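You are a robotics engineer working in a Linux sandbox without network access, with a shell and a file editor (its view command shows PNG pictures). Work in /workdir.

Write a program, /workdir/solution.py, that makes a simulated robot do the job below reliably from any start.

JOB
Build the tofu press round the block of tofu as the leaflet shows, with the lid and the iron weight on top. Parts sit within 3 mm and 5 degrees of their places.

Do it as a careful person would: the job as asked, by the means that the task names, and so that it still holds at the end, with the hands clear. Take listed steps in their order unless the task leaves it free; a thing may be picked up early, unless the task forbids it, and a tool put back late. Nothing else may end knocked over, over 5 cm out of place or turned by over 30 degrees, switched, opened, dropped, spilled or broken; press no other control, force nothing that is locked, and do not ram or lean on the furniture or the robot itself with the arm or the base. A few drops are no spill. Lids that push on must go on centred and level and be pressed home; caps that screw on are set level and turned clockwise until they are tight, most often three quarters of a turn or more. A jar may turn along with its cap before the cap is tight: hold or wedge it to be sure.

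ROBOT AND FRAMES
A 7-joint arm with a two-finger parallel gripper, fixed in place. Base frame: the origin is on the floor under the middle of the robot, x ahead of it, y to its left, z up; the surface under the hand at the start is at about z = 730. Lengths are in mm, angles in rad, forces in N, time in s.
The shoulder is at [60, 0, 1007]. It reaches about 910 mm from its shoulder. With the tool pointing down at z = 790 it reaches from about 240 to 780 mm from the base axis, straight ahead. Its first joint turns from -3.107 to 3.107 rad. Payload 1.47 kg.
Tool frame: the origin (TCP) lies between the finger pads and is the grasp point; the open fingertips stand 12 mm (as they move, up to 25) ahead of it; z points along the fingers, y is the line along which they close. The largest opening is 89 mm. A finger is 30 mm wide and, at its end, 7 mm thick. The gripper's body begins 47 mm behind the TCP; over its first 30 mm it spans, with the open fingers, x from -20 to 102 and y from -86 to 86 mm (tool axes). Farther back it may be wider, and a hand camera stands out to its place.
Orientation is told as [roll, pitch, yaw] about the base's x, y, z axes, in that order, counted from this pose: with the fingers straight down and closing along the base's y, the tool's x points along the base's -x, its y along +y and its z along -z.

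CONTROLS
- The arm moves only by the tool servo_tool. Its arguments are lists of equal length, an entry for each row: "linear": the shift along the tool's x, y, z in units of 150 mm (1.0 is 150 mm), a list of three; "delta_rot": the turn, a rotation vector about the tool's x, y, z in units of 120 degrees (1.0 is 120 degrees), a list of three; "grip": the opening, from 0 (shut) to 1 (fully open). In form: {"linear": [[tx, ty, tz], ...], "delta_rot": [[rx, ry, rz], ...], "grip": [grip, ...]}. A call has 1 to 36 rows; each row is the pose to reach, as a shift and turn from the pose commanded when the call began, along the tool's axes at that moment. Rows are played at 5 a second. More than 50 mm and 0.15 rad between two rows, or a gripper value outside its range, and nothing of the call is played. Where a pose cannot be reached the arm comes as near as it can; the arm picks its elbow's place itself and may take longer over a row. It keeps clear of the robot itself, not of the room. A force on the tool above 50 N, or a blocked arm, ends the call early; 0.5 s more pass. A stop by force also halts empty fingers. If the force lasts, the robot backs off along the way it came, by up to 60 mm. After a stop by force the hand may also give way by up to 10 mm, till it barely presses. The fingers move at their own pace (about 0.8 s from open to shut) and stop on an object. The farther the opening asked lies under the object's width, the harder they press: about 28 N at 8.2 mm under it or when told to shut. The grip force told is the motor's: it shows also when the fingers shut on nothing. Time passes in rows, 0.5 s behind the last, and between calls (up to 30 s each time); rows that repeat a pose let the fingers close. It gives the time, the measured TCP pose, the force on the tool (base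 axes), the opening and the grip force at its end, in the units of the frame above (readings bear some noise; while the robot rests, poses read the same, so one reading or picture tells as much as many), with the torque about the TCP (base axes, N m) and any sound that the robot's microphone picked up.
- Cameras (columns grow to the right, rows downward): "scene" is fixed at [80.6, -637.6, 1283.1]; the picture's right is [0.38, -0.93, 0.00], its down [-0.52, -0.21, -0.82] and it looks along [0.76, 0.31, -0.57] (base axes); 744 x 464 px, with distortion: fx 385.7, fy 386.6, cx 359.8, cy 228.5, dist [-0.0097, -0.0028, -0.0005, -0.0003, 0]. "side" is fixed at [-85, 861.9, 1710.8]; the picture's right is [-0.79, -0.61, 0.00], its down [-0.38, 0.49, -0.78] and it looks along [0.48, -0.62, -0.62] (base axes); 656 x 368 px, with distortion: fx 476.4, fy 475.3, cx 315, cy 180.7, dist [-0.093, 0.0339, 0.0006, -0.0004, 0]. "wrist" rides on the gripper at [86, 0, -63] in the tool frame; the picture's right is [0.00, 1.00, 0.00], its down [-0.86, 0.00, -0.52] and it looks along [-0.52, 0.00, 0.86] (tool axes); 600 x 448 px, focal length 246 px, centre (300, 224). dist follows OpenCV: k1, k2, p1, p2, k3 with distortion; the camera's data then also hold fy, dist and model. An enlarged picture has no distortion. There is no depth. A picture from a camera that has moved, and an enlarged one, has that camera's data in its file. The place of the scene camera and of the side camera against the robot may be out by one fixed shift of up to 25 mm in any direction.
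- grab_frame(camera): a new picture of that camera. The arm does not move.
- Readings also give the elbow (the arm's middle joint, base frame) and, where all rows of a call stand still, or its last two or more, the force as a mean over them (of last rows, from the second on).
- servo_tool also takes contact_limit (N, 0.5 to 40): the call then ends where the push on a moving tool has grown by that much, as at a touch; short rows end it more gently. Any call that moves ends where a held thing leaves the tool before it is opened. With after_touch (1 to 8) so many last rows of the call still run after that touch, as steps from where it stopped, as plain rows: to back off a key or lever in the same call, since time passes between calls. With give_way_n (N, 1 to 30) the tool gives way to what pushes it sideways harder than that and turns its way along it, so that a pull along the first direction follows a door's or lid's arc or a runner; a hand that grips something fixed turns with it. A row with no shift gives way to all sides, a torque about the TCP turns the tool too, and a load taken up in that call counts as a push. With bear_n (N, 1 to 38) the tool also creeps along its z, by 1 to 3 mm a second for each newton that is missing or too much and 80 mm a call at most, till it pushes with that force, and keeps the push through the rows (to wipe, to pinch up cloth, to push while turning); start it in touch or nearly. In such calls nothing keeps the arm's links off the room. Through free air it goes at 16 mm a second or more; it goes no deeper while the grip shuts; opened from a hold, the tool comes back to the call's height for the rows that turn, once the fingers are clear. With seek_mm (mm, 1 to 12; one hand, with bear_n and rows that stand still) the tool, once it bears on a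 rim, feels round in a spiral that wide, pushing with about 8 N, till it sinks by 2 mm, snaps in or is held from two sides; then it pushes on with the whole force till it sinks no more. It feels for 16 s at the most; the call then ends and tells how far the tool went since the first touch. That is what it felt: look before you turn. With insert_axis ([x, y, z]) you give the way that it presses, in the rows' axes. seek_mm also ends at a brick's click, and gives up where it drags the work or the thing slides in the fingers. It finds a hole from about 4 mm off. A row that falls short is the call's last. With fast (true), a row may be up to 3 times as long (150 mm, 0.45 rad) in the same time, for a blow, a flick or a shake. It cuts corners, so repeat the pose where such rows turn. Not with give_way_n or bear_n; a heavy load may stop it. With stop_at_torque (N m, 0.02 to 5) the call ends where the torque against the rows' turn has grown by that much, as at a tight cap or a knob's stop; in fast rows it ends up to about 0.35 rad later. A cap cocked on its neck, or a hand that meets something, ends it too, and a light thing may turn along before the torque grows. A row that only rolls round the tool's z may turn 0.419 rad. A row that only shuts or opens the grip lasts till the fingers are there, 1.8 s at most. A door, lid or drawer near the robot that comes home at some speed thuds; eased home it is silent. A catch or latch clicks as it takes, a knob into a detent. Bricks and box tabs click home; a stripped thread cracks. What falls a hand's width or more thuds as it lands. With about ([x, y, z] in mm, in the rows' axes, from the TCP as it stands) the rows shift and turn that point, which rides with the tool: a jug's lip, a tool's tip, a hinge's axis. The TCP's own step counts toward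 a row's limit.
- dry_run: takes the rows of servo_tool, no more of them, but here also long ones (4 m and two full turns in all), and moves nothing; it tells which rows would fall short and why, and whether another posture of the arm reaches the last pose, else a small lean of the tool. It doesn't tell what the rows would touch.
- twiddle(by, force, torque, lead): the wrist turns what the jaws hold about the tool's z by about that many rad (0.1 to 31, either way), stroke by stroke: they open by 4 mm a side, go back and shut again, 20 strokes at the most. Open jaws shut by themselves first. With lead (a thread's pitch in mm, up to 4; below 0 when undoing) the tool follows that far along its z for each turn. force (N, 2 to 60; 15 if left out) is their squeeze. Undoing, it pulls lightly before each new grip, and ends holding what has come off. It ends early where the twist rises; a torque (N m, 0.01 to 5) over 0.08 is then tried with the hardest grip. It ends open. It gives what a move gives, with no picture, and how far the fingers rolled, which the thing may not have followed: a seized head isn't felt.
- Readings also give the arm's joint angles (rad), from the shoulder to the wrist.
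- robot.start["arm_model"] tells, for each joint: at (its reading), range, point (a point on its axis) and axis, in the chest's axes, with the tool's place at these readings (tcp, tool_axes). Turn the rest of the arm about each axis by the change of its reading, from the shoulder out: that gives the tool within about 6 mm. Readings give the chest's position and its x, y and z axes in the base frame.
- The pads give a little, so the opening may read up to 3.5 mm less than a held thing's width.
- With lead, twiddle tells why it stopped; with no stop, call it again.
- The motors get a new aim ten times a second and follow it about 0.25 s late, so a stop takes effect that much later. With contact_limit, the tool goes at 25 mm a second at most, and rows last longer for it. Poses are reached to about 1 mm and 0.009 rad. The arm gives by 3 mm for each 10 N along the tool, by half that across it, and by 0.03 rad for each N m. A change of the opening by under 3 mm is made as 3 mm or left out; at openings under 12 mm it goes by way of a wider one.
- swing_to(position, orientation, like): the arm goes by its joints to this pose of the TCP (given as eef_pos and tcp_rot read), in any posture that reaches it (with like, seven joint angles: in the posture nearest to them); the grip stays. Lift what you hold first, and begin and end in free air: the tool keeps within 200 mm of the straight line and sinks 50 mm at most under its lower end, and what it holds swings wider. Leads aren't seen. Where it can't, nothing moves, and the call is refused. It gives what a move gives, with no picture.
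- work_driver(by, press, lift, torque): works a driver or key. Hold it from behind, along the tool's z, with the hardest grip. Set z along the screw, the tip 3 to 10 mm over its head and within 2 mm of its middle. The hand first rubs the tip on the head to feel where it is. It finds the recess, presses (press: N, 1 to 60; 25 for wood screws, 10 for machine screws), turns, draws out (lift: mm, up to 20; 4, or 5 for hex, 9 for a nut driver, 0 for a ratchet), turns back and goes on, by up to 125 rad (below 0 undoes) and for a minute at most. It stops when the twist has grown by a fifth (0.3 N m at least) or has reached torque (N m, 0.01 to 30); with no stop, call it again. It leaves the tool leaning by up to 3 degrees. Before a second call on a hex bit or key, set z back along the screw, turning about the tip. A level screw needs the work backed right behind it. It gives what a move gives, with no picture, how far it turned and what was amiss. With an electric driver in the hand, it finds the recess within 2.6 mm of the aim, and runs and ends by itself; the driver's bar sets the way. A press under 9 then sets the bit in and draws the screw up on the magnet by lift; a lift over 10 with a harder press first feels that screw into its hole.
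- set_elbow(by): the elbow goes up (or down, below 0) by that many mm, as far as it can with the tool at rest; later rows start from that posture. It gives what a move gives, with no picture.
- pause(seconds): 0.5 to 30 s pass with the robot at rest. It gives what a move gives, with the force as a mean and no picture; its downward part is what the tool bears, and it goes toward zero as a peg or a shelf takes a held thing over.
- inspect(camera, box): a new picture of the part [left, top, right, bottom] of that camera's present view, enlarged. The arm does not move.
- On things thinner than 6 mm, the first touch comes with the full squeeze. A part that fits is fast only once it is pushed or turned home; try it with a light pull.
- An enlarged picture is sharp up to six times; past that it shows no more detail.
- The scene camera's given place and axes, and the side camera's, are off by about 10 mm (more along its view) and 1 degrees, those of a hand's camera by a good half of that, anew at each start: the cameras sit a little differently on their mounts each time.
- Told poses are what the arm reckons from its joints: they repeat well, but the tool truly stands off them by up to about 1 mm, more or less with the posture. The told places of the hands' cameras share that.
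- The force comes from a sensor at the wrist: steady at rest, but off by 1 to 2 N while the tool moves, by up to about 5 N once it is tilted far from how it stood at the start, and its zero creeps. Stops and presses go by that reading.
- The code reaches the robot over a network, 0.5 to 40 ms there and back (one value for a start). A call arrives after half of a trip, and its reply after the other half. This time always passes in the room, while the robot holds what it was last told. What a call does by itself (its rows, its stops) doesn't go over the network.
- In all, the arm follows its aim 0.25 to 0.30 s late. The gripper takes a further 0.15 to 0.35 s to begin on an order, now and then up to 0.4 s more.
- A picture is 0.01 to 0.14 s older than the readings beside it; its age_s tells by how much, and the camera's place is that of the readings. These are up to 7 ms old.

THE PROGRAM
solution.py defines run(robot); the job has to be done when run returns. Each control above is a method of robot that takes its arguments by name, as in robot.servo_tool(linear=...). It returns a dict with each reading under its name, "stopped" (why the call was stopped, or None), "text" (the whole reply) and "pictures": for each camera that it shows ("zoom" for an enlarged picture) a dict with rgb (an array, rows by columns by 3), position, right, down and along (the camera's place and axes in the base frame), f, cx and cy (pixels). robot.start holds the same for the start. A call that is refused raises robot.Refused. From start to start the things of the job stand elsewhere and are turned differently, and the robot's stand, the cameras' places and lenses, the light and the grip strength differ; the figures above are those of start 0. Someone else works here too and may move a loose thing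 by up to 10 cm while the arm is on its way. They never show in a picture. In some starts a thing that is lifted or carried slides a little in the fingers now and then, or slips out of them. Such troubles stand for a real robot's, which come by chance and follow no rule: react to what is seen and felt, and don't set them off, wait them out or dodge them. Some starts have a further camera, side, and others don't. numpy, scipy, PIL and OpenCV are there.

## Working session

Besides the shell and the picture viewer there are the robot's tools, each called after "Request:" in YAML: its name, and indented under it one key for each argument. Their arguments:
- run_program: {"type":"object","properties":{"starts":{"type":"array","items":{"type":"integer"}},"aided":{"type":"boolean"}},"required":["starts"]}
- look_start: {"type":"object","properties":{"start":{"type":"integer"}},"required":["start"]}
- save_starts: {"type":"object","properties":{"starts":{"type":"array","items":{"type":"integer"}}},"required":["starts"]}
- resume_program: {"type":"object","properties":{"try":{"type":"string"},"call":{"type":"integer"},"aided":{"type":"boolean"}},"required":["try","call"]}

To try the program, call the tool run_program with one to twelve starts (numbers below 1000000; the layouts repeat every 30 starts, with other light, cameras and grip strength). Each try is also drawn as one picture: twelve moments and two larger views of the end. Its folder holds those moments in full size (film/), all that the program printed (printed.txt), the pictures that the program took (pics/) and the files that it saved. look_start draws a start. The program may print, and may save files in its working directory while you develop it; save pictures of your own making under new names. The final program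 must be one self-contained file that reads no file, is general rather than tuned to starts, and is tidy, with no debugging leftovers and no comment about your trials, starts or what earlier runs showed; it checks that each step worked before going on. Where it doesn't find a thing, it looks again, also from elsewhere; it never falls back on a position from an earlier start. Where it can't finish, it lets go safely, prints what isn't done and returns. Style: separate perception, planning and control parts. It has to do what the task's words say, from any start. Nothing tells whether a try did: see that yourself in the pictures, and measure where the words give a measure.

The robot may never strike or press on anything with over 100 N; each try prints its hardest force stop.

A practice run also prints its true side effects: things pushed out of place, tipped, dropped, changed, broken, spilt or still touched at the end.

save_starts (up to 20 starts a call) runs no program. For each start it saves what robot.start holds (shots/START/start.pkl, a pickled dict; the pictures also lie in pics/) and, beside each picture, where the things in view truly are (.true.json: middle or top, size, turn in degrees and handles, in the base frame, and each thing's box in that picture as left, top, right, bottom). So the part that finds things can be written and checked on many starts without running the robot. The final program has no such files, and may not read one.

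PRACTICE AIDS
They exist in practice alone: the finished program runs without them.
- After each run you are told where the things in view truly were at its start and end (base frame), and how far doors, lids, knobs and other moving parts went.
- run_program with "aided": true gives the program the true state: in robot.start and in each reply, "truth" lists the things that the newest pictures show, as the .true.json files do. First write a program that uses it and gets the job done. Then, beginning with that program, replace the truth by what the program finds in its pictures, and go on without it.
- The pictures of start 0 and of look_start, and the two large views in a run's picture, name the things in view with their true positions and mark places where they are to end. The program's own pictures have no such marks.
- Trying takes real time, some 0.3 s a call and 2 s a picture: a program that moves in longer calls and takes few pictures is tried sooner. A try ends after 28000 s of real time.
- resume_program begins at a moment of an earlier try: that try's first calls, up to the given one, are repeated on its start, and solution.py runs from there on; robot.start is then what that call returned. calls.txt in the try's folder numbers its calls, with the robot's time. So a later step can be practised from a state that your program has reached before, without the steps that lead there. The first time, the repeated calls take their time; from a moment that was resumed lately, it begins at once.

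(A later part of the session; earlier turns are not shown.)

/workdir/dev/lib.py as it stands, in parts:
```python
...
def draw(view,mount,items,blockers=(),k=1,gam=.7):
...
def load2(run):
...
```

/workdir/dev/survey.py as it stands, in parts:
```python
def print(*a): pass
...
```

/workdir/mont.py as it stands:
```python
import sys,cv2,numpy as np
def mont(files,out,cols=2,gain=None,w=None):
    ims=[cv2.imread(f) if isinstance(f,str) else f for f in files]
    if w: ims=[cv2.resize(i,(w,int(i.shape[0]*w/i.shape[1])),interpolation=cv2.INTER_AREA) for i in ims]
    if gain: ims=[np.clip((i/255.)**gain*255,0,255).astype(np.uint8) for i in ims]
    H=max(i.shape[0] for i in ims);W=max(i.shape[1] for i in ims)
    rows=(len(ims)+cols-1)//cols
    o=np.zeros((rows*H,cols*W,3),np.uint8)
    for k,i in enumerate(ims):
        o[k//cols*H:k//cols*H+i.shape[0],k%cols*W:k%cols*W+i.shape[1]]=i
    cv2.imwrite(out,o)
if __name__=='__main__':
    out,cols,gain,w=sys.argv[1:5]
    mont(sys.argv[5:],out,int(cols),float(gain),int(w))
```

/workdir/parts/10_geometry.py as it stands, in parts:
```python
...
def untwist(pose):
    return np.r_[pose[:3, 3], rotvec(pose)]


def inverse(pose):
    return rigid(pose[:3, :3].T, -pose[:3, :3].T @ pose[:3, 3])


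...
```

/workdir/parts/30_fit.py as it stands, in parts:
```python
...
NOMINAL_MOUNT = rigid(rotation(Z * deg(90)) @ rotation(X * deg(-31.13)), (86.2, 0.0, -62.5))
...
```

```bash
cd /workdir && ./lg 022_start0 "^> take long" 200 | grep -v "fit.*search" | tail -n +28 | head -60; echo ======; grep -v "^   #" runs/022_start6/log.txt | cut -c1-170 | head -50
```

```text
> check long board
   TRUTH long mould board [694.0, 16.0, 787.0] -114.0 tilt 0
  fit81 track_press press sc 0.76 n 282 [659.58 30.37 754.43] yaw 66.52 tilt 0.15 d (0.00 -0.19 -0.27 | 0.04 0.09 -0.03) true [660.0, 30.0, 743.0] 66.0 top 756.0
  fit82 track long board sc 0.92 n 83 [693.29 16.01 824.92] yaw -113.52 tilt 0.09 d (-0.25 0.23 0.27 | -0.01 0.01 -0.08) true [694.0, 16.0, 787.0] -114.0 top 826.0
> take long board grasp (0.00 0.00 6.82 | 0.00 0.00 0.00)(0.00 0.00 0.00 | 0.00 0.00 0.00)
   #109 r11  t177.9 pos [699.8 268.2 939.8] F [ 0.  -0.2 -0.3] w 36.0 gf 0.1   err (-0.31 -0.65 1.52 | 0.04 -0.17 -0.20)
  fit83 track long board sc 0.91 n 105 [702.12 267.73 813.80] yaw -120.26 tilt 0.01 d (1.61 0.58 -0.54 | -0.01 0.01 0.01) true [703.0, 268.0, 777.0] -121.0 top 816.0
   #112 r5  t180.8 pos [702.2 267.6 869.7] F [-0.4  0.4 -0.3] w 36.0 gf 0.0   err (0.41 -0.06 1.08 | 0.03 -0.17 -0.19)
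  fit84 track long board sc 0.91 n 119 [702.15 267.65 814.07] yaw -120.25 tilt 0.05 d (0.06 0.07 0.27 | -0.01 0.03 0.01) true [703.0, 268.0, 777.0] -121.0 top 816.0
   #115 r12 cl3.0 t185.1 pos [701.8 267.  820.8] F [-0.2  0.  -0.3] w 36.0 gf 0.0   err (-0.27 -0.18 0.26 | 0.02 -0.20 -0.18)
   #116 r2  t186.6 pos [701.8 267.  820.9] F [-0.1  0.  -0.1] w 8.8 gf 28.1   err (-0.20 -0.13 0.10 | 0.01 -0.15 0.09)
   #117 r10  t188.4 pos [702.  267.7 889. ] F [-0.1 -0.1 -0.4] w 0.0 gf 22.9 stopped in row 7: the held thing left the tool  err (0.51 -0.29 43.39 | 0.01 -0.15 0.09)
! Trouble in take the long board slipped out of the fingers
> recover long board
   #118 r2  t190.0 pos [702.  267.7 889.1] F [-0.2 -0.1 -0.4] w 36.0 gf 0.0   err (-0.00 -0.00 -0.10 | 0.00 0.00 0.00)
   #119 r11 cl10.0 t192.7 pos [702.1 267.8 928.6] F [ 0.  -0.1 -0.4] w 36.0 gf 0.0   err (0.02 0.01 0.40 | 0.00 0.00 0.00)
> locate long board
> search
> views_round
   #120 r2  t193.7 pos [698.7 265.8 950.1] F [ 0.1  0.3 -0.5] w 36.0 gf 0.1   err (-0.23 0.49 -0.23 | 0.00 0.00 0.00)
   #121 r21  t198.7 pos [ 669.4  241.9 1032.9] F [-0.2 -0.4 -0.2] w 13.9 gf 0.1   err (-0.01 0.09 -0.35 | 0.17 0.10 0.05)
   TRUTH long mould board [732.0, 253.0, 750.0] -121.0 tilt 114
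   #124 r15  t203.5 pos [ 664.1  251.3 1032.5] F [ 0.   0.3 -0.4] w 13.9 gf 0.0   err (0.24 0.18 0.06 | 0.06 -0.11 0.06)
   #127 r15  t208.3 pos [ 659.6  262.1 1032.9] F [-0.2 -0.2 -0.4] w 13.9 gf 0.0   err (0.04 -0.18 -0.32 | -0.06 0.11 -0.16)
> survey
   #130 r3  t211.2 pos [ 631.7  250.4 1099.4] F [ 0.   0.3 -0.6] w 13.9 gf 0.0   err (0.42 -0.52 0.81 | -0.04 -0.03 -0.01)
   #131 r26  t217.0 pos [ 603.9    2.8 1047.4] F [ 0.3  0.  -0.6] w 13.9 gf 0.1   err (0.45 0.38 0.01 | -0.05 -0.20 0.04)
   #132 r4  t218.3 pos [ 600.1  -31.  1040.2] F [ 0.1  0.  -0.4] w 13.9 gf 0.0   err (0.51 0.11 -0.01 | -0.06 -0.17 0.12)
   #135 r12  t222.7 pos [ 599.8 -330.9 1040.5] F [ 0.   0.2 -0.1] w 13.9 gf 0.0   err (0.37 0.39 -0.30 | -0.05 0.23 0.00)
   #138 r27  t230.0 pos [ 600.6 -260.1 1040.5] F [ 0.2  0.  -0.2] w 13.9 gf 0.1   err (-0.25 0.55 -0.29 | 0.05 -0.13 -0.17)
   #139 r4  t231.3 pos [ 600.4 -250.4 1040.5] F [-0.1 -0.2 -0.2] w 13.9 gf 0.1   err (-0.04 0.32 -0.30 | 0.05 -0.11 0.03)
   #142 r12  t235.6 pos [ 600.4   29.8 1040.6] F [ 0.  -0.1 -0.3] w 13.9 gf 0.1   err (0.18 0.35 -0.40 | 0.16 -0.11 0.15)
   #145 r12  t239.8 pos [ 600.3  329.7 1041. ] F [-0.3  0.  -0.3] w 13.9 gf 0.1   err (0.08 0.23 -0.80 | 0.05 -0.10 0.14)
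   #148 r27  t247.1 pos [ 599.6  259.3 1040.2] F [-0.4  0.  -0.5] w 13.9 gf 0.1   err (-0.61 0.14 0.02 | -0.04 -0.04 0.02)
   #149 r4  t248.4 pos [ 600.   249.6 1039.6] F [ 0.2  0.  -0.5] w 13.9 gf 0.1   err (-0.07 0.05 0.59 | -0.11 -0.02 0.05)
> survey
   #152 r2  t252.0 pos [ 600.2  249.  1099.8] F [ 0.1 -0.1 -0.2] w 13.9 gf 0.0   err (0.58 0.03 -0.01 | 0.07 -0.03 -0.06)
   #153 r13  t255.2 pos [ 479.6  -30.4 1040.4] F [ 0.  -0.1 -0.2] w 13.9 gf 0.0   err (0.09 0.47 -0.23 | 0.06 -0.17 -0.27)
   #156 r13  t259.6 pos [ 479.8 -330.7 1039. ] F [-0.1 -0.3 -0.5] w 13.9 gf 0.1   err (0.32 0.20 1.19 | 0.07 -0.17 0.13)
   #159 r27  t266.9 pos [ 480.8 -259.9 1040.1] F [ 0.   0.  -0.5] w 13.9 gf 0.0   err (0.36 0.70 0.04 | -0.07 -0.01 0.01)
   #160 r4  t268.2 pos [ 480.1 -250.  1039.8] F [ 0.2  0.  -0.4] w 13.9 gf 0.1   err (0.44 -0.05 0.37 | -0.07 -0.11 0.10)
   #163 r12  t272.5 pos [ 479.7   29.7 1039.8] F [-0.2 -0.3 -0.4] w 13.9 gf 0.0   err (0.03 -0.35 0.39 | -0.07 -0.12 0.22)
   #166 r12  t276.7 pos [ 479.3  330.7 1040.9] F [ 0.   0.2 -0.2] w 13.9 gf 0.0   err (0.90 -0.98 -0.72 | -0.06 -0.13 0.21)
   #169 r27  t284.0 pos [ 480.1  258.9 1040.1] F [ 0.2  0.  -0.2] w 13.9 gf 0.1   err (0.07 -0.12 0.10 | 0.07 -0.00 0.05)
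   #170 r4  t285.4 pos [ 479.5  249.  1039.8] F [ 0.  -0.1 -0.3] w 13.9 gf 0.1   err (0.70 0.33 0.38 | 0.07 0.01 -0.09)
! Trouble in search the long board was not found
! Trouble in locate the long board was not found
! Trouble in recover the long board was not found
real 254.96845483779907
======
> calibrate
> survey
   TRUTH long mould board [742.0, 223.0, 777.0] -91.0 tilt 0
   TRUTH short mould board [638.0, 226.0, 773.0] -91.0 tilt 0
  fit0 search slab sc 0.44 n 306 [522.10 -1.50 760.55] yaw 1.85 tilt 0.42 d (-0.46 -1.49 4.55 | -0.16 0.39 -0.49) true [513.0, -2.0, 743.0] 2.0 top 756.0
  fit6 search slab sc 0.49 n 306 [502.37 -1.37 761.68] yaw 2.07 tilt 0.89 d (-2.58 1.24 5.68 | -0.73 -0.52 -0.27) true [513.0, -2.0, 743.0] 2.0 top 756.0
  fit12 search slab sc 0.89 n 307 [521.93 -3.61 759.07] yaw 1.84 tilt 0.20 d (-0.64 -4.72 3.07 | 0.06 -0.20 -0.49) true [513.0, -2.0, 743.0] 2.0 top 756.0
  fit14 search slab sc 0.89 n 310 [519.12 4.93 759.16] yaw 1.99 tilt 0.15 d (-0.80 -1.16 3.16 | 0.13 0.07 -0.35) true [513.0, -2.0, 743.0] 2.0 top 756.0
  fit16 search slab sc 0.86 n 315 [512.12 7.27 759.16] yaw 1.97 tilt 0.36 d (-0.31 -1.35 3.16 | 0.04 0.36 -0.37) true [513.0, -2.0, 743.0] 2.0 top 756.0
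  fit18 search slab sc 0.90 n 307 [503.34 -0.39 759.46] yaw 1.88 tilt 0.40 d (-1.49 1.04 3.46 | -0.22 0.33 -0.46) true [513.0, -2.0, 743.0] 2.0 top 756.0
  fit20 search slab sc 0.92 n 315 [503.07 -4.07 758.52] yaw 2.02 tilt 0.10 d (-1.91 -2.62 2.52 | -0.05 0.08 -0.32) true [513.0, -2.0, 743.0] 2.0 top 756.0
  fit22 calibrate slab sc 0.87 n 1557 [512.48 -2.02 755.43] yaw 1.84 tilt 0.00 d (-0.02 -0.01 0.11 | 0.00 0.00 -0.02) 
> find_all
  fit23 search leaflet sc 0.53 n 402 [825.56 -59.03 729.85] yaw -83.43 tilt 0.00 d (6.55 -0.24 0.41 | -0.00 0.00 -0.46) 
  fit26 search rack sc 0.66 n 2011 [663.68 225.19 749.10] yaw -91.32 tilt 0.00 d (2.35 -1.25 -0.33 | -0.00 0.00 0.54) 
  fit28 search rack sc 0.41 n 1875 [611.70 226.50 749.00] yaw -91.35 tilt 0.00 d (1.02 -0.77 -0.43 | -0.00 0.00 0.51) 
  fit29 search tofu sc 0.81 n 239 [496.18 -277.77 784.10] yaw 109.75 tilt 4.54 d (0.20 1.34 2.66 | -2.28 3.92 -0.17) 
  fit32 search tofu sc 0.71 n 94 [586.23 -6.21 775.33] yaw 91.54 tilt 1.42 d (8.79 1.27 -6.10 | 1.29 0.60 1.53) 
  fit33 search tofu sc 0.43 n 129 [514.36 3.71 776.59] yaw 3.12 tilt 5.05 d (-0.75 -1.23 -4.84 | -1.81 -4.71 -1.95) 
  fit34 search tofu sc 0.51 n 110 [584.47 16.24 781.67] yaw 91.53 tilt 1.88 d (-3.76 3.03 0.24 | 1.82 -0.48 1.54) 
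> locate tofu
> search
> survey
  fit37 search tofu sc 0.79 n 224 [495.97 -278.34 783.76] yaw 109.81 tilt 5.32 d (-0.27 1.72 2.33 | -3.67 3.85 -0.06) 
  fit42 search tofu sc 0.47 n 121 [516.19 3.81 775.00] yaw 4.32 tilt 6.50 d (-4.12 -3.34 -6.43 | -0.07 -6.50 -0.68) 
  fit43 search tofu sc 0.42 n 116 [561.10 -5.35 774.65] yaw 2.67 tilt 3.41 d (-1.40 2.15 -6.78 | -2.80 -1.95 2.62) 
  fit44 search tofu sc 0.40 n 124 [560.79 4.78 775.60] yaw 1.08 tilt 1.59 d (-1.71 -5.22 -5.83 | 0.05 -1.59 1.08) 
> survey
  fit45 search tofu sc 0.86 n 224 [495.54 -278.04 782.81] yaw 109.77 tilt 5.26 d (0.17 2.03 1.38 | -3.69 3.75 -0.11) 
  fit52 search tofu sc 0.53 n 174 [587.79 16.20 770.06] yaw 91.34 tilt 15.05 d (-6.30 -7.79 -11.37 | 15.02 1.01 1.22) 
! Trouble in search the tofu was not found
! Trouble in locate the tofu was not found
! Trouble in find_all the tofu was not found
real 122.9968011379242
```

View /workdir/runs/022_start0/film.png

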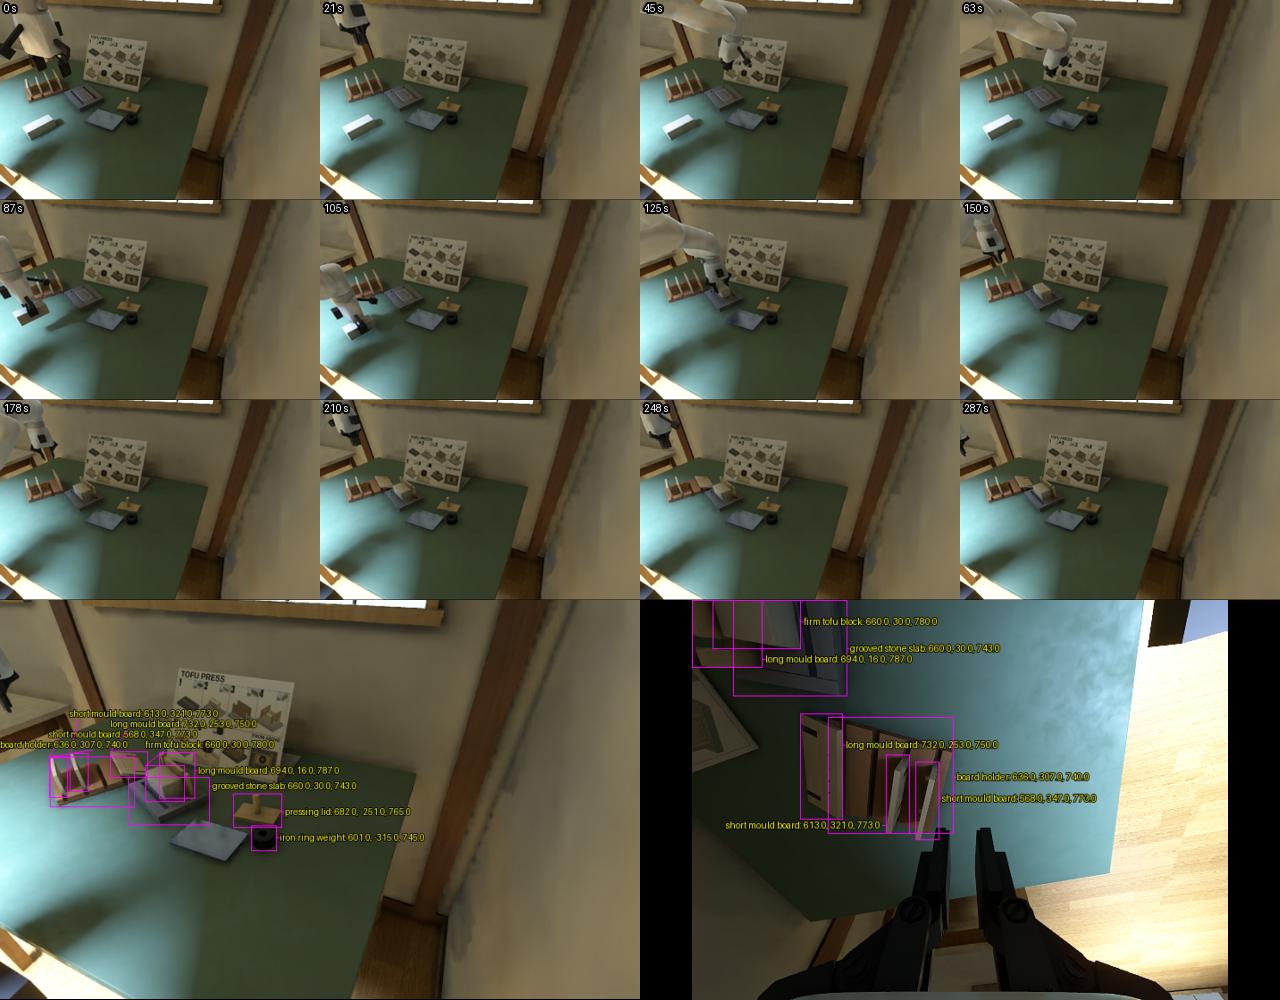

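```bash
cd /workdir && ./lg 022_start0 "^> take tofu" 36 | cut -c1-170; echo =====; ./lg 022_start11 "^> take ring" 200 | grep -v "fit.*search" | cut -c1-170 | head -42
```

```text
> take tofu grasp (0.00 0.00 -12.42 | 0.00 0.00 0.00)(0.00 0.00 0.00 | 0.00 0.00 0.00)
   #37 r20  t75.0 pos [389.2  22.9 883.7] F [ 0.   0.1 -0.1] w 88.4 gf 0.0   err (-0.56 0.19 0.53 | -0.03 -0.11 -0.12)
  fit53 track tofu sc 0.91 n 83 [386.19 32.14 775.85] yaw 163.47 tilt 0.02 d (1.96 -1.72 -1.02 | 2.97 2.20 1.20) true [387.0, 31.0, 754.0] -17.0 top 778.0
   #40 r5  t77.8 pos [386.6  31.6 813.6] F [ 0.1  0.  -0.1] w 88.4 gf 0.1   err (0.45 -0.05 -0.02 | 0.12 0.07 0.32)
  fit54 track tofu sc 0.86 n 92 [386.46 31.94 775.75] yaw 163.56 tilt 0.43 d (-0.31 0.11 -0.10 | 0.26 -0.32 0.09) true [387.0, 31.0, 754.0] -17.0 top 778.0
   #43 r13 cl3.0 t82.3 pos [386.3  31.3 763.3] F [ 0.   0.1 -0.2] w 88.4 gf 0.0   err (-0.00 0.13 0.19 | 0.10 -0.01 0.41)
   #44 r2  t83.8 pos [386.5  31.4 763.7] F [0.  0.3 1.1] w 51.7 gf 3.1   err (0.16 -0.05 -0.26 | 0.01 -0.01 -0.21)
   #45 r2  t85.2 pos [386.5  31.3 763.8] F [-0.4  0.1  0.9] w 48.5 gf 5.0   err (0.19 0.05 -0.36 | 0.01 -0.01 -0.21)
   #46 r11  t87.4 pos [386.4  32.3 860.4] F [ 0.  -0.1 -3.3] w 48.8 gf 3.7 stopped in row 9: the held thing left the tool  err (-0.06 -0.99 23.13 | -0.10 -0.01 -0.21)
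! Trouble in take a move was stopped: stopped in row 9: the held thing left the tool
> recover tofu
> put_back
   #47 r2  t88.3 pos [386.1  32.2 883.8] F [-0.1  0.1 -3.4] w 48.8 gf 4.2   err (-0.26 0.18 0.15 | 0.06 -0.11 -0.12)
   #48 r5  t89.9 pos [387.1  31.4 803.5] F [ 0.2  0.1 -3.4] w 48.8 gf 4.4   err (0.55 -0.27 0.30 | -0.06 -0.11 -0.00)
   #49 r7 cl3.0 t91.8 pos [386.3  31.4 779.2] F [-0.1  0.2 -3. ] w 48.8 gf 4.7   err (-0.22 -0.04 -0.40 | -0.17 -0.11 -0.00)
   #50 r32 cl2.0 t93.5 pos [386.2  31.5 776.8] F [-0.1  0.1 -2.3] w 48.8 gf 4.2 TOUCH6  err (-0.27 0.04 -22.60 | -0.01 -0.09 -0.00)
   #51 r2  t95.1 pos [386.2  31.4 776.8] F [ 0.2  0.1 -0.2] w 67.7 gf 0.0   err (0.03 0.10 0.00 | 0.00 0.00 0.00)
   #52 r6  t96.8 pos [386.3  31.  846.7] F [-0.3  0.3 -0.4] w 68.0 gf 0.3   err (0.24 0.45 0.10 | 0.06 0.23 0.00)
> take tofu grasp (0.00 0.00 -12.42 | 0.00 0.00 0.00)(0.00 0.00 0.00 | 0.00 0.00 0.00)
   #53 r4  t98.2 pos [386.9  31.7 896.7] F [-0.2  0.2 -0.2] w 88.7 gf 0.0   err (-0.12 0.39 -0.21 | 0.10 0.22 -0.11)
  fit55 track tofu sc 0.93 n 72 [385.52 32.00 776.02] yaw 164.03 tilt 0.25 d (0.49 0.25 -12.73 | -0.58 0.43 0.46) true [386.0, 31.0, 754.0] -16.0 top 778.0
   #56 r5  t101.0 pos [385.5  31.2 813.4] F [-0.2  0.3 -0.4] w 88.7 gf 0.0   err (0.13 0.16 0.38 | -0.02 -0.04 0.13)
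  fit56 track tofu sc 0.85 n 92 [385.44 32.04 775.82] yaw 164.14 tilt 0.36 d (0.09 -0.02 -0.20 | 0.39 -0.33 0.11) true [386.0, 31.0, 754.0] -16.0 top 778.0
   #59 r13 cl3.0 t105.5 pos [385.3  32.  763.8] F [-0.1  0.  -0.2] w 88.7 gf 0.1   err (-0.13 -0.40 -0.22 | -0.10 -0.12 0.30)
   #60 r2  t107.2 pos [385.6  31.5 764. ] F [ 0.2 -0.3  1. ] w 51.7 gf 2.5   err (0.33 0.10 -0.36 | -0.02 0.03 0.17)
   #61 r2  t108.6 pos [385.6  31.6 764.2] F [0.1 0.1 0.8] w 48.5 gf 5.2   err (0.30 0.00 -0.56 | -0.02 0.03 0.11)
   #62 r10  t111.1 pos [384.7  31.1 884.4] F [-0.1  0.2 -3.2] w 48.8 gf 4.4   err (-0.43 0.73 -0.79 | 0.04 0.09 0.11)
   TRUTH firm tofu block [385.0, 31.0, 870.0] -16.0 tilt 0
  fit57 track_held tofu sc 0.68 n 68 [384.78 32.52 869.39] yaw 163.23 tilt 2.07 d (0.08 -0.85 -1.50 | -0.41 -1.69 -0.72) true [385.0, 31.0, 870.0] -16.0 top 894.0
  fit58 track_held tofu sc 0.74 n 66 [384.46 31.96 868.07] yaw 164.24 tilt 0.17 d (0.23 -0.22 1.18 | -0.14 0.54 0.28) true [385.0, 31.0, 870.0] -16.0 top 894.0
> put tofu
   #65 r16  t116.3 pos [659.7  31.4 864.6] F [-0.2  0.4 -3.5] w 48.8 gf 3.7   err (0.57 -0.34 0.00 | -0.10 0.34 -0.07)
   TRUTH firm tofu block [660.0, 31.0, 851.0] 66.0 tilt 0
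  fit66 track_press press sc 0.93 n 96 [659.48 30.56 755.37] yaw 66.56 tilt 0.01 d (-0.07 -0.13 -0.03 | -0.00 0.01 0.10) true [660.0, 30.0, 743.0] 66.0 top 756.0
   #68 r8 cl3.0 t119.7 pos [660.   30.7 840.2] F [-0.1  0.1 -3.4] w 48.8 gf 4.1   err (0.13 0.13 -0.62 | 0.07 0.07 0.09)
   TRUTH firm tofu block [660.0, 30.0, 827.0] 66.0 tilt 0
=====
> take ring weight grasp (0.00 0.00 3.58 | 0.00 0.00 150.00)(0.00 0.00 0.00 | 0.00 0.00 0.00)
   #244 r19  t379.8 pos [ 511.4 -378.3  880.8] F [-0.4 -0.1  0.3] w 88.8 gf 0.1   err (0.59 -0.03 -0.06 | 0.19 -0.35 0.37)
  fit136 track ring weight sc 0.83 n 65 [510.47 -378.34 757.21] yaw 0.30 tilt 0.03 d (-1.06 -0.17 0.37 | 0.00 -0.01 0.35) true [511.0, -378.0, 745.0] 34.0 top 760.0
   #247 r5  t382.6 pos [ 508.7 -378.2  810.4] F [-0.3  0.2  0.3] w 88.8 gf 0.0   err (-1.00 0.58 0.73 | -0.10 -0.06 0.14)
  fit137 track ring weight sc 0.84 n 65 [510.39 -378.26 757.73] yaw -0.57 tilt 0.03 d (-0.08 0.08 0.52 | -0.00 0.00 -0.87) true [511.0, -378.0, 745.0] 34.0 top 760.0
   #250 r12 cl3.0 t386.9 pos [ 509.1 -378.1  762. ] F [-0.3 -0.5  0.3] w 88.8 gf 0.0   err (-0.60 0.36 -0.34 | -0.10 -0.06 -0.27)
   #251 r2  t388.7 pos [ 509.3 -378.   762. ] F [-1.2 -0.3  1.2] w 55.9 gf 27.5   err (-0.33 0.08 -0.26 | -0.08 -0.05 -0.20)
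   #252 r10  t390.8 pos [ 509.4 -377.8  853.3] F [-0.5 -0.1 -0.1] w 6.5 gf 2.1 stopped in row 8: the held thing left the tool  err (-0.34 -0.15 28.17 | 0.10 0.07 -0.20)
! Trouble in take the ring weight slipped out of the fingers
> recover ring weight
   #253 r2  t392.8 pos [ 509.5 -377.8  853.1] F [-0.4 -0.4 -0.2] w 88.8 gf 0.0   err (0.09 -0.05 0.20 | 0.00 -0.11 -0.00)
   #254 r10 cl10.0 t395.4 pos [ 509.4 -377.8  893.2] F [-0.6 -0.1 -0.2] w 88.8 gf 0.1   err (0.05 -0.06 0.10 | 0.00 -0.11 -0.00)
> locate ring weight
> search
> views_round
   #255 r5  t396.9 pos [ 509.4 -377.8  950.6] F [-0.3  0.1 -0.7] w 88.8 gf 0.1   err (0.04 -0.05 -0.73 | 0.00 0.03 0.00)
   #256 r16  t400.7 pos [ 505.  -388.9 1032.3] F [-0.7 -0.2 -0.3] w 13.9 gf 0.2   err (-0.06 -0.52 0.47 | 0.19 0.04 0.13)
   #259 r15  t405.6 pos [ 519.5 -384.9 1033.1] F [-0.5 -0.4 -0.2] w 13.9 gf 0.0   err (-0.24 -0.05 -0.36 | 0.04 0.18 0.20)
   #262 r15  t410.4 pos [ 518.7 -369.  1032.7] F [-0.5 -0.2  0.1] w 13.9 gf 0.0   err (0.33 -0.39 0.03 | -0.04 0.11 0.09)
> take ring weight grasp (0.00 0.00 3.58 | 0.00 0.00 150.00)(0.00 0.00 0.00 | 0.00 0.00 0.00)
   #265 r14  t416.5 pos [ 510.7 -378.6  880.8] F [-0.6 -0.3  0. ] w 88.8 gf 0.1   err (-0.46 -0.08 0.45 | 0.08 -0.19 -0.20)
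  fit146 track ring weight sc 0.84 n 65 [510.66 -378.81 757.65] yaw 4.16 tilt 0.02 d (-0.91 0.31 0.31 | 0.00 -0.00 0.07) true [511.0, -379.0, 745.0] 36.0 top 760.0
   #268 r5  t419.3 pos [ 509.1 -378.6  811.2] F [-0.5 -0.4 -0.1] w 88.8 gf 0.1   err (-0.98 0.43 0.32 | 0.08 -0.20 -0.24)
  fit147 track ring weight sc 0.85 n 66 [510.72 -378.93 757.68] yaw 4.59 tilt 0.01 d (0.05 -0.12 0.03 | -0.01 -0.00 0.43) true [511.0, -379.0, 745.0] 36.0 top 760.0
   #271 r12 cl3.0 t423.6 pos [ 509.4 -378.9  761.6] F [-0.5 -0.6 -0.1] w 88.8 gf 0.0   err (-0.64 0.50 -0.06 | 0.08 -0.21 0.19)
   #272 r2  t425.8 pos [ 509.4 -378.8  761.6] F [-1.  -0.1  0.2] w 55.9 gf 27.6   err (-0.52 0.29 -0.05 | 0.06 0.13 0.14)
   #273 r10  t428.2 pos [ 509.9 -378.2  880.2] F [-0.4 -0.1 -0.1] w 38.9 gf 1.6 stopped in row 10: the held thing left the tool ['heard: thud'] err (-0.33 -0.47 1.12 | 0.
! Trouble in take the ring weight slipped out of the fingers
> recover ring weight
   #274 r2  t430.2 pos [ 510.  -378.3  880.3] F [-0.3 -0.4  0.1] w 88.8 gf 0.0   err (0.13 0.05 -0.10 | 0.00 0.00 0.00)
   #275 r11 cl10.0 t433.0 pos [ 509.9 -378.9  919.8] F [-0.3 -0.6 -0.3] w 88.8 gf 0.0   err (0.27 0.57 0.40 | 0.00 0.00 0.00)
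> locate ring weight
> search
> views_round
   #276 r3  t434.1 pos [ 510.4 -378.2  950.5] F [-0.2 -0.3 -0.3] w 88.8 gf 0.0   err (0.35 -0.42 -0.48 | 0.00 0.00 0.00)
   #277 r17  t438.1 pos [ 505.3 -389.4 1032.5] F [-0.3 -0.2  0. ] w 13.9 gf 0.1   err (0.40 -0.21 0.20 | 0.36 0.03 -0.21)
   TRUTH iron ring weight [496.0, -385.0, 745.0] 41.0 tilt 0
   #280 r15  t443.0 pos [ 520.7 -384.9 1032.8] F [-0.3 -0.1 -0.2] w 13.9 gf 0.1   err (-0.01 -0.48 -0.10 | -0.02 0.05 0.09)
   #283 r15  t447.8 pos [ 519.5 -370.  1032.3] F [-0.5 -0.4 -0.4] w 13.9 gf 0.0   err (-0.15 0.20 0.37 | -0.20 -0.01 -0.02)
> take ring weight grasp (0.00 0.00 3.58 | 0.00 0.00 150.00)(0.00 0.00 0.00 | 0.00 0.00 0.00)
   #286 r14  t453.9 pos [ 495.2 -385.2  881.3] F [-0.5 -0.3 -0.1] w 88.3 gf 0.1   err (-0.87 0.49 -0.04 | 0.09 -0.09 -0.06)
  fit156 track ring weight sc 0.84 n 65 [495.77 -385.23 757.36] yaw 2.59 tilt 0.01 d (-0.90 0.16 -0.05 | 0.00 -0.01 0.53) true [496.0, -385.0, 745.0] 41.0 top 760.0
```

```bash
cd /workdir && ./lg 022_start14 "^> check long" 400 | grep -v "fit.*search" | cut -c1-190 | head -50
```

```text
> check long board
  fit131 track_press press sc 0.78 n 287 [494.94 100.41 753.16] yaw 28.99 tilt 0.16 d (-0.02 0.16 -0.58 | -0.30 0.08 0.02) true [494.0, 100.0, 743.0] 30.0 top 756.0
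  fit132 track long board sc 0.95 n 84 [512.70 68.77 823.43] yaw -151.05 tilt 0.16 d (-0.17 -0.58 -0.21 | 0.00 0.00 -0.02) true [513.0, 69.0, 787.0] -150.0 top 826.0
> take long board grasp (0.92 0.00 7.69 | 0.00 5.00 0.00)(0.00 -9.54 -0.03 | 7.00 0.00 0.00)
   #229 r14  t327.4 pos [694.8 347.1 938.6] F [-0.1  0.2  0.2] w 36.0 gf 0.0   err (1.85 0.01 0.91 | 0.22 -0.50 -0.18)
  fit133 track long board sc 0.87 n 132 [716.13 361.64 812.79] yaw -79.39 tilt 0.09 d (-0.37 -1.54 -0.32 | 0.08 0.04 -0.22) true [715.0, 363.0, 777.0] -79.0 top 816.0
   #232 r5  t330.2 pos [700.6 353.6 868.8] F [ 0.2  0.4 -0.2] w 36.0 gf 0.0   err (0.60 -0.00 1.03 | 0.13 0.09 -0.09)
  fit134 track long board sc 0.88 n 136 [715.44 361.02 812.63] yaw -79.44 tilt 0.16 d (0.49 -0.79 -0.16 | 0.07 0.02 -0.05) true [715.0, 363.0, 777.0] -79.0 top 816.0
   #235 r12 cl3.0 t334.4 pos [704.8 358.2 818.9] F [0.  0.3 0.1] w 36.0 gf 0.0   err (0.39 -0.45 1.26 | 0.20 0.08 -0.14)
   #236 r2  t335.9 pos [705.2 358.2 819.2] F [0.4 0.3 0. ] w 8.7 gf 27.8   err (0.24 0.09 0.69 | 0.15 0.06 -0.10)
   #237 r10  t338.4 pos [702.4 357.8 931.2] F [-0.1  0.1 -0.5] w 8.7 gf 27.7   err (1.01 -0.83 0.59 | 0.16 0.07 -0.22)
   TRUTH long mould board [707.0, 361.0, 889.0] -79.0 tilt 7
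  fit135 track_held long board sc 0.90 n 86 [702.86 359.13 916.88] yaw -79.57 tilt 7.04 d (-0.29 -1.59 0.33 | 0.06 0.09 -0.39) true [707.0, 361.0, 889.0] -79.0 top 929.0
> put long board
   #240 r14  t343.0 pos [476.9 130.  924.6] F [ 0.1  0.4 -0.6] w 8.7 gf 28.1   err (-0.50 -0.43 0.57 | 0.13 -0.17 0.25)
   TRUTH long mould board [478.0, 132.0, 882.0] -151.0 tilt 0
  fit136 track_press press sc 0.86 n 225 [494.90 100.62 753.64] yaw 29.01 tilt 0.06 d (0.04 0.37 -0.10 | -0.20 -0.07 0.04) true [494.0, 100.0, 743.0] 30.0 top 756.0
   #243 r8 cl3.0 t346.4 pos [477.8 130.7 899.4] F [ 0.1  0.6 -0.5] w 8.7 gf 27.7   err (0.67 0.02 0.66 | -0.17 0.28 0.13)
   TRUTH long mould board [478.0, 132.0, 857.0] -151.0 tilt 0
  fit137 track_held long board sc 0.88 n 84 [477.44 132.27 883.42] yaw -151.15 tilt 0.99 d (0.91 -1.33 -1.39 | 0.16 -1.22 -0.39) true [478.0, 132.0, 857.0] -151.0 top 896.0
  fit138 track_press press sc 0.85 n 206 [494.86 100.48 753.65] yaw 28.99 tilt 0.06 d (-0.10 -0.10 0.01 | 0.02 -0.01 -0.01) true [494.0, 100.0, 743.0] 30.0 top 756.0
   #247 r3 cl3.0 t348.9 pos [477.8 130.7 901.4] F [-0.1  0.5 -0.7] w 8.7 gf 27.9   err (0.22 0.16 0.01 | -0.22 -0.26 0.11)
  fit139 track_held long board sc 0.88 n 85 [478.44 133.01 886.45] yaw -151.21 tilt 0.33 d (0.05 -1.38 -0.32 | 0.06 -0.10 -0.46) true [479.0, 133.0, 859.0] -151.0 top 899.0
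  fit140 track_press press sc 0.87 n 208 [494.82 100.46 753.64] yaw 28.98 tilt 0.05 d (-0.05 -0.00 -0.01 | 0.00 0.00 -0.01) true [494.0, 100.0, 743.0] 30.0 top 756.0
   #251 r14 cl3.0 t353.6 pos [477.1 130.5 845. ] F [-0.2  0.6 -0.7] w 8.7 gf 27.6   err (-0.56 -0.03 0.63 | -0.09 0.05 0.17)
   TRUTH long mould board [479.0, 133.0, 803.0] -151.0 tilt 1
  fit141 track_held long board sc 0.90 n 84 [478.16 132.94 830.76] yaw -151.23 tilt 0.22 d (0.06 -1.37 0.15 | -0.12 0.08 -0.48) true [479.0, 133.0, 803.0] -151.0 top 844.0
  fit142 track_press press sc 0.86 n 188 [494.43 100.76 753.58] yaw 28.92 tilt 0.04 d (-0.19 0.45 -0.06 | -0.02 0.03 -0.07) true [494.0, 100.0, 743.0] 30.0 top 756.0
> seat long board
   #255 r21 cl10.0 t359.8 pos [477.5 131.3 833.7] F [0.5 0.4 0.2] w 8.7 gf 28.1 TOUCH21  err (1.10 -0.10 -4.63 | -0.19 0.33 0.14)
   #256 r2  t361.1 pos [477.1 130.9 833.3] F [0.1 0.2 0.2] w 20.9 gf 0.1   err (-0.59 0.15 0.33 | 0.00 -0.52 -0.00)
   #257 r6  t362.9 pos [477.3 131.5 904. ] F [-0.1  0.2 -0.1] w 20.9 gf 0.0   err (-0.04 -0.27 -0.31 | -0.00 -0.40 -0.00)
> check long board
   TRUTH long mould board [479.0, 133.0, 791.0] -150.0 tilt 3
  fit143 track_press press sc 0.81 n 353 [494.68 100.67 753.51] yaw 28.94 tilt 0.12 d (0.18 -0.20 -0.07 | 0.15 -0.01 0.03) true [494.0, 100.0, 743.0] 30.0 top 756.0
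  fit144 track long board sc 0.90 n 62 [476.54 132.17 823.96] yaw -151.33 tilt 0.08 d (0.43 0.40 0.40 | 0.04 0.01 -0.24) true [479.0, 133.0, 791.0] -150.0 top 834.0
> take short board grasp (0.00 0.00 6.82 | 0.00 0.00 0.00)(0.00 0.00 0.00 | 0.00 0.00 0.00)
   #260 r14  t368.9 pos [564.  332.7 930.7] F [ 0.   0.4 -0.1] w 36.0 gf 0.0   err (0.89 -0.28 1.21 | 0.12 -0.14 -0.33)
  fit145 track short board sc 0.99 n 81 [560.72 331.41 804.77] yaw -79.63 tilt 0.04 d (0.13 -3.86 -0.34 | -0.04 -0.01 -0.46) true [561.0, 333.0, 773.0] -79.0 top 808.0
   #263 r5  t371.7 pos [560.  331.  860.7] F [0.  0.5 0. ] w 36.0 gf 0.0   err (0.05 -0.71 0.87 | 0.07 -0.12 -0.15)
  fit146 track short board sc 0.96 n 70 [560.57 331.04 804.62] yaw -79.57 tilt 0.13 d (0.34 -0.22 -0.15 | 0.17 -0.02 0.06) true [561.0, 333.0, 773.0] -79.0 top 808.0
   #266 r12 cl3.0 t375.9 pos [560.3 330.4 810.9] F [0.1 0.5 0.3] w 36.0 gf 0.1   err (-0.23 -0.27 0.53 | 0.30 -0.11 -0.10)
   #267 r2  t377.4 pos [560.4 330.4 810.9] F [0.6 0.4 0.1] w 8.7 gf 27.9   err (-0.19 -0.10 0.40 | 0.17 -0.08 -0.07)
   #268 r10  t379.9 pos [560.2 330.7 922.7] F [-0.1  0.6 -0.8] w 8.7 gf 28.0   err (0.14 -0.24 0.49 | 0.23 -0.08 -0.07)
   TRUTH short mould board [559.0, 333.0, 884.0] -79.0 tilt 0
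  fit147 track_held short board sc 0.93 n 85 [558.93 329.91 905.94] yaw -79.78 tilt 0.42 d (1.06 -1.48 -1.78 | 0.32 0.43 -0.34) true [559.0, 333.0, 884.0] -79.0 top 919.0
> put short board
   #271 r27  t387.2 pos [548.3 133.  936. ] F [ 0.   0.3 -0.2] w 8.7 gf 28.4   err (-0.33 -0.09 0.38 | 0.17 -0.01 -0.31)
   #272 r1  t388.0 pos [548.2 128.4 935.9] F [ 0.   0.5 -0.2] w 8.7 gf 27.0   err (0.59 0.27 0.72 | 0.17 0.00 0.14)
   TRUTH short mould board [548.0, 129.0, 898.0] 119.0 tilt 0
```

```bash
cd /workdir && grep -H "left the tool" runs/0*/log.txt | cut -c1-150; grep -n "calibrate slab" runs/022*/log.txt | cut -c1-150; cat > /tmp/a.py <<'E'
exec(open('/workdir/dev/lib.py').read())
P,F=load2('022_start14')
ims=[]
for i in (137,141):
    f=F[i];v=f['V'][0];print(v.size,v.f,untwist(inverse(NOMINAL_MOUNT)@f['mount'])*[1,1,1,57.3,57.3,57.3])
    ims.append(draw(v,f['mount'],[(f['shape'],f['pose'])],[],k=2))
cv2.imwrite('pics/sf.png',np.hstack([i[:min(j.shape[0] for j in ims)] for i in ims]))
E
python3 /tmp/a.py
```

```text
runs/007_start0/log.txt:   #30 servo rows 10  t67.7 pos [386.9  30.9 882.9] F [ 0.  -0.1 -3.3] w 53.2 gf 0.9 stopped in row 10: the held thing left th
runs/007_start0/log.txt:! Trouble in take a move was stopped: stopped in row 10: the held thing left the tool; the commanded pose is now the measured 
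runs/014_start0/log.txt:   #29 servo rows 2  t64.6 pos [385.4  31.1 763.8] F [ 0.  -0.1 -0.3] w 60.4 gf 1.0 stopped in row 2: the held thing left the 
runs/014_start0/log.txt:   #69 servo rows 10  t124.2 pos [703.5 267.8 885.8] F [-0.5 -0.5 -0.4] w 0.0 gf 22.3 stopped in row 6: the held thing left th
runs/014_start0/log.txt:! Trouble in take a move was stopped: stopped in row 6: the held thing left the tool; the commanded pose is now the measured o
runs/015_start1/log.txt:   #29 servo rows 2  t68.0 pos [439.2 -80.8 772.3] F [-0.5  0.3  1.5] w 52.0 gf 5.3 stopped in row 2: the held thing left the 
runs/015_start1/log.txt:   #31 servo rows 2  t71.0 pos [438.6 -80.6 771.7] F [ 0.4 -0.6  0.3] w 48.3 gf 7.4 stopped in row 2: the held thing left the 
runs/015_start1/log.txt:   #32 servo rows 2  t72.1 pos [438.4 -80.7 772.1] F [-0.2 -0.1  0.5] w 47.9 gf 6.6 stopped in row 2: the held thing left the 
runs/015_start1/log.txt:   #33 servo rows 10  t73.5 pos [438.1 -80.8 829.2] F [-0.1 -0.1 -0.1] w 47.6 gf 0.0 stopped in row 5: the held thing left the
runs/015_start1/log.txt:! Trouble in take a move was stopped: stopped in row 5: the held thing left the tool; the commanded pose is now the measured o
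runs/022_start0/log.txt:   #46 servo rows 11  t87.4 pos [386.4  32.3 860.4] F [ 0.  -0.1 -3.3] w 48.8 gf 3.7 stopped in row 9: the held thing left the
runs/022_start0/log.txt:! Trouble in take a move was stopped: stopped in row 9: the held thing left the tool; the commanded pose is now the measured o
runs/022_start0/log.txt:   #117 servo rows 10  t188.4 pos [702.  267.7 889. ] F [-0.1 -0.1 -0.4] w 0.0 gf 22.9 stopped in row 7: the held thing left t
runs/022_start11/log.txt:   #45 servo rows 2  t89.1 pos [ 511.3 -213.6  773.3] F [-0.3 -0.4  0.2] w 52.4 gf 5.9 stopped in row 2: the held thing left 
runs/022_start11/log.txt:   #47 servo rows 2  t92.2 pos [ 511.2 -213.4  773.2] F [-0.8 -0.3  2. ] w 52.0 gf 10.7 stopped in row 2: the held thing left
runs/022_start11/log.txt:   #252 servo rows 10  t390.8 pos [ 509.4 -377.8  853.3] F [-0.5 -0.1 -0.1] w 6.5 gf 2.1 stopped in row 8: the held thing lef
runs/022_start11/log.txt:   #273 servo rows 10  t428.2 pos [ 509.9 -378.2  880.2] F [-0.4 -0.1 -0.1] w 38.9 gf 1.6 stopped in row 10: the held thing l
runs/022_start0/log.txt:26:  fit22 calibrate slab sc 0.89 n 1530 [659.40 30.68 755.40] yaw 66.46 tilt 0.00 d (0.00 -0.02 -0.08 | -0.00 0.00 0.23) 
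runs/022_start11/log.txt:29:  fit22 calibrate slab sc 0.86 n 1530 [626.55 91.73 755.44] yaw 118.14 tilt 0.00 d (-0.03 -0.01 -0.01 | -0.00 0.00 0.17) 
runs/022_start14/log.txt:29:  fit22 calibrate slab sc 0.86 n 1560 [495.35 100.14 754.48] yaw 28.86 tilt 0.00 d (0.11 0.12 -0.48 | 0.00 0.00 -0.29) 
runs/022_start6/log.txt:26:  fit22 calibrate slab sc 0.87 n 1557 [512.48 -2.02 755.43] yaw 1.84 tilt 0.00 d (-0.02 -0.01 0.11 | 0.00 0.00 -0.02) 
[600 448] 293.0 [-5.695 -5.255 -5.84   0.451  0.025  0.566]
[600 448] 297.0 [-5.695 -5.255 -5.84   0.451  0.025  0.566]
```

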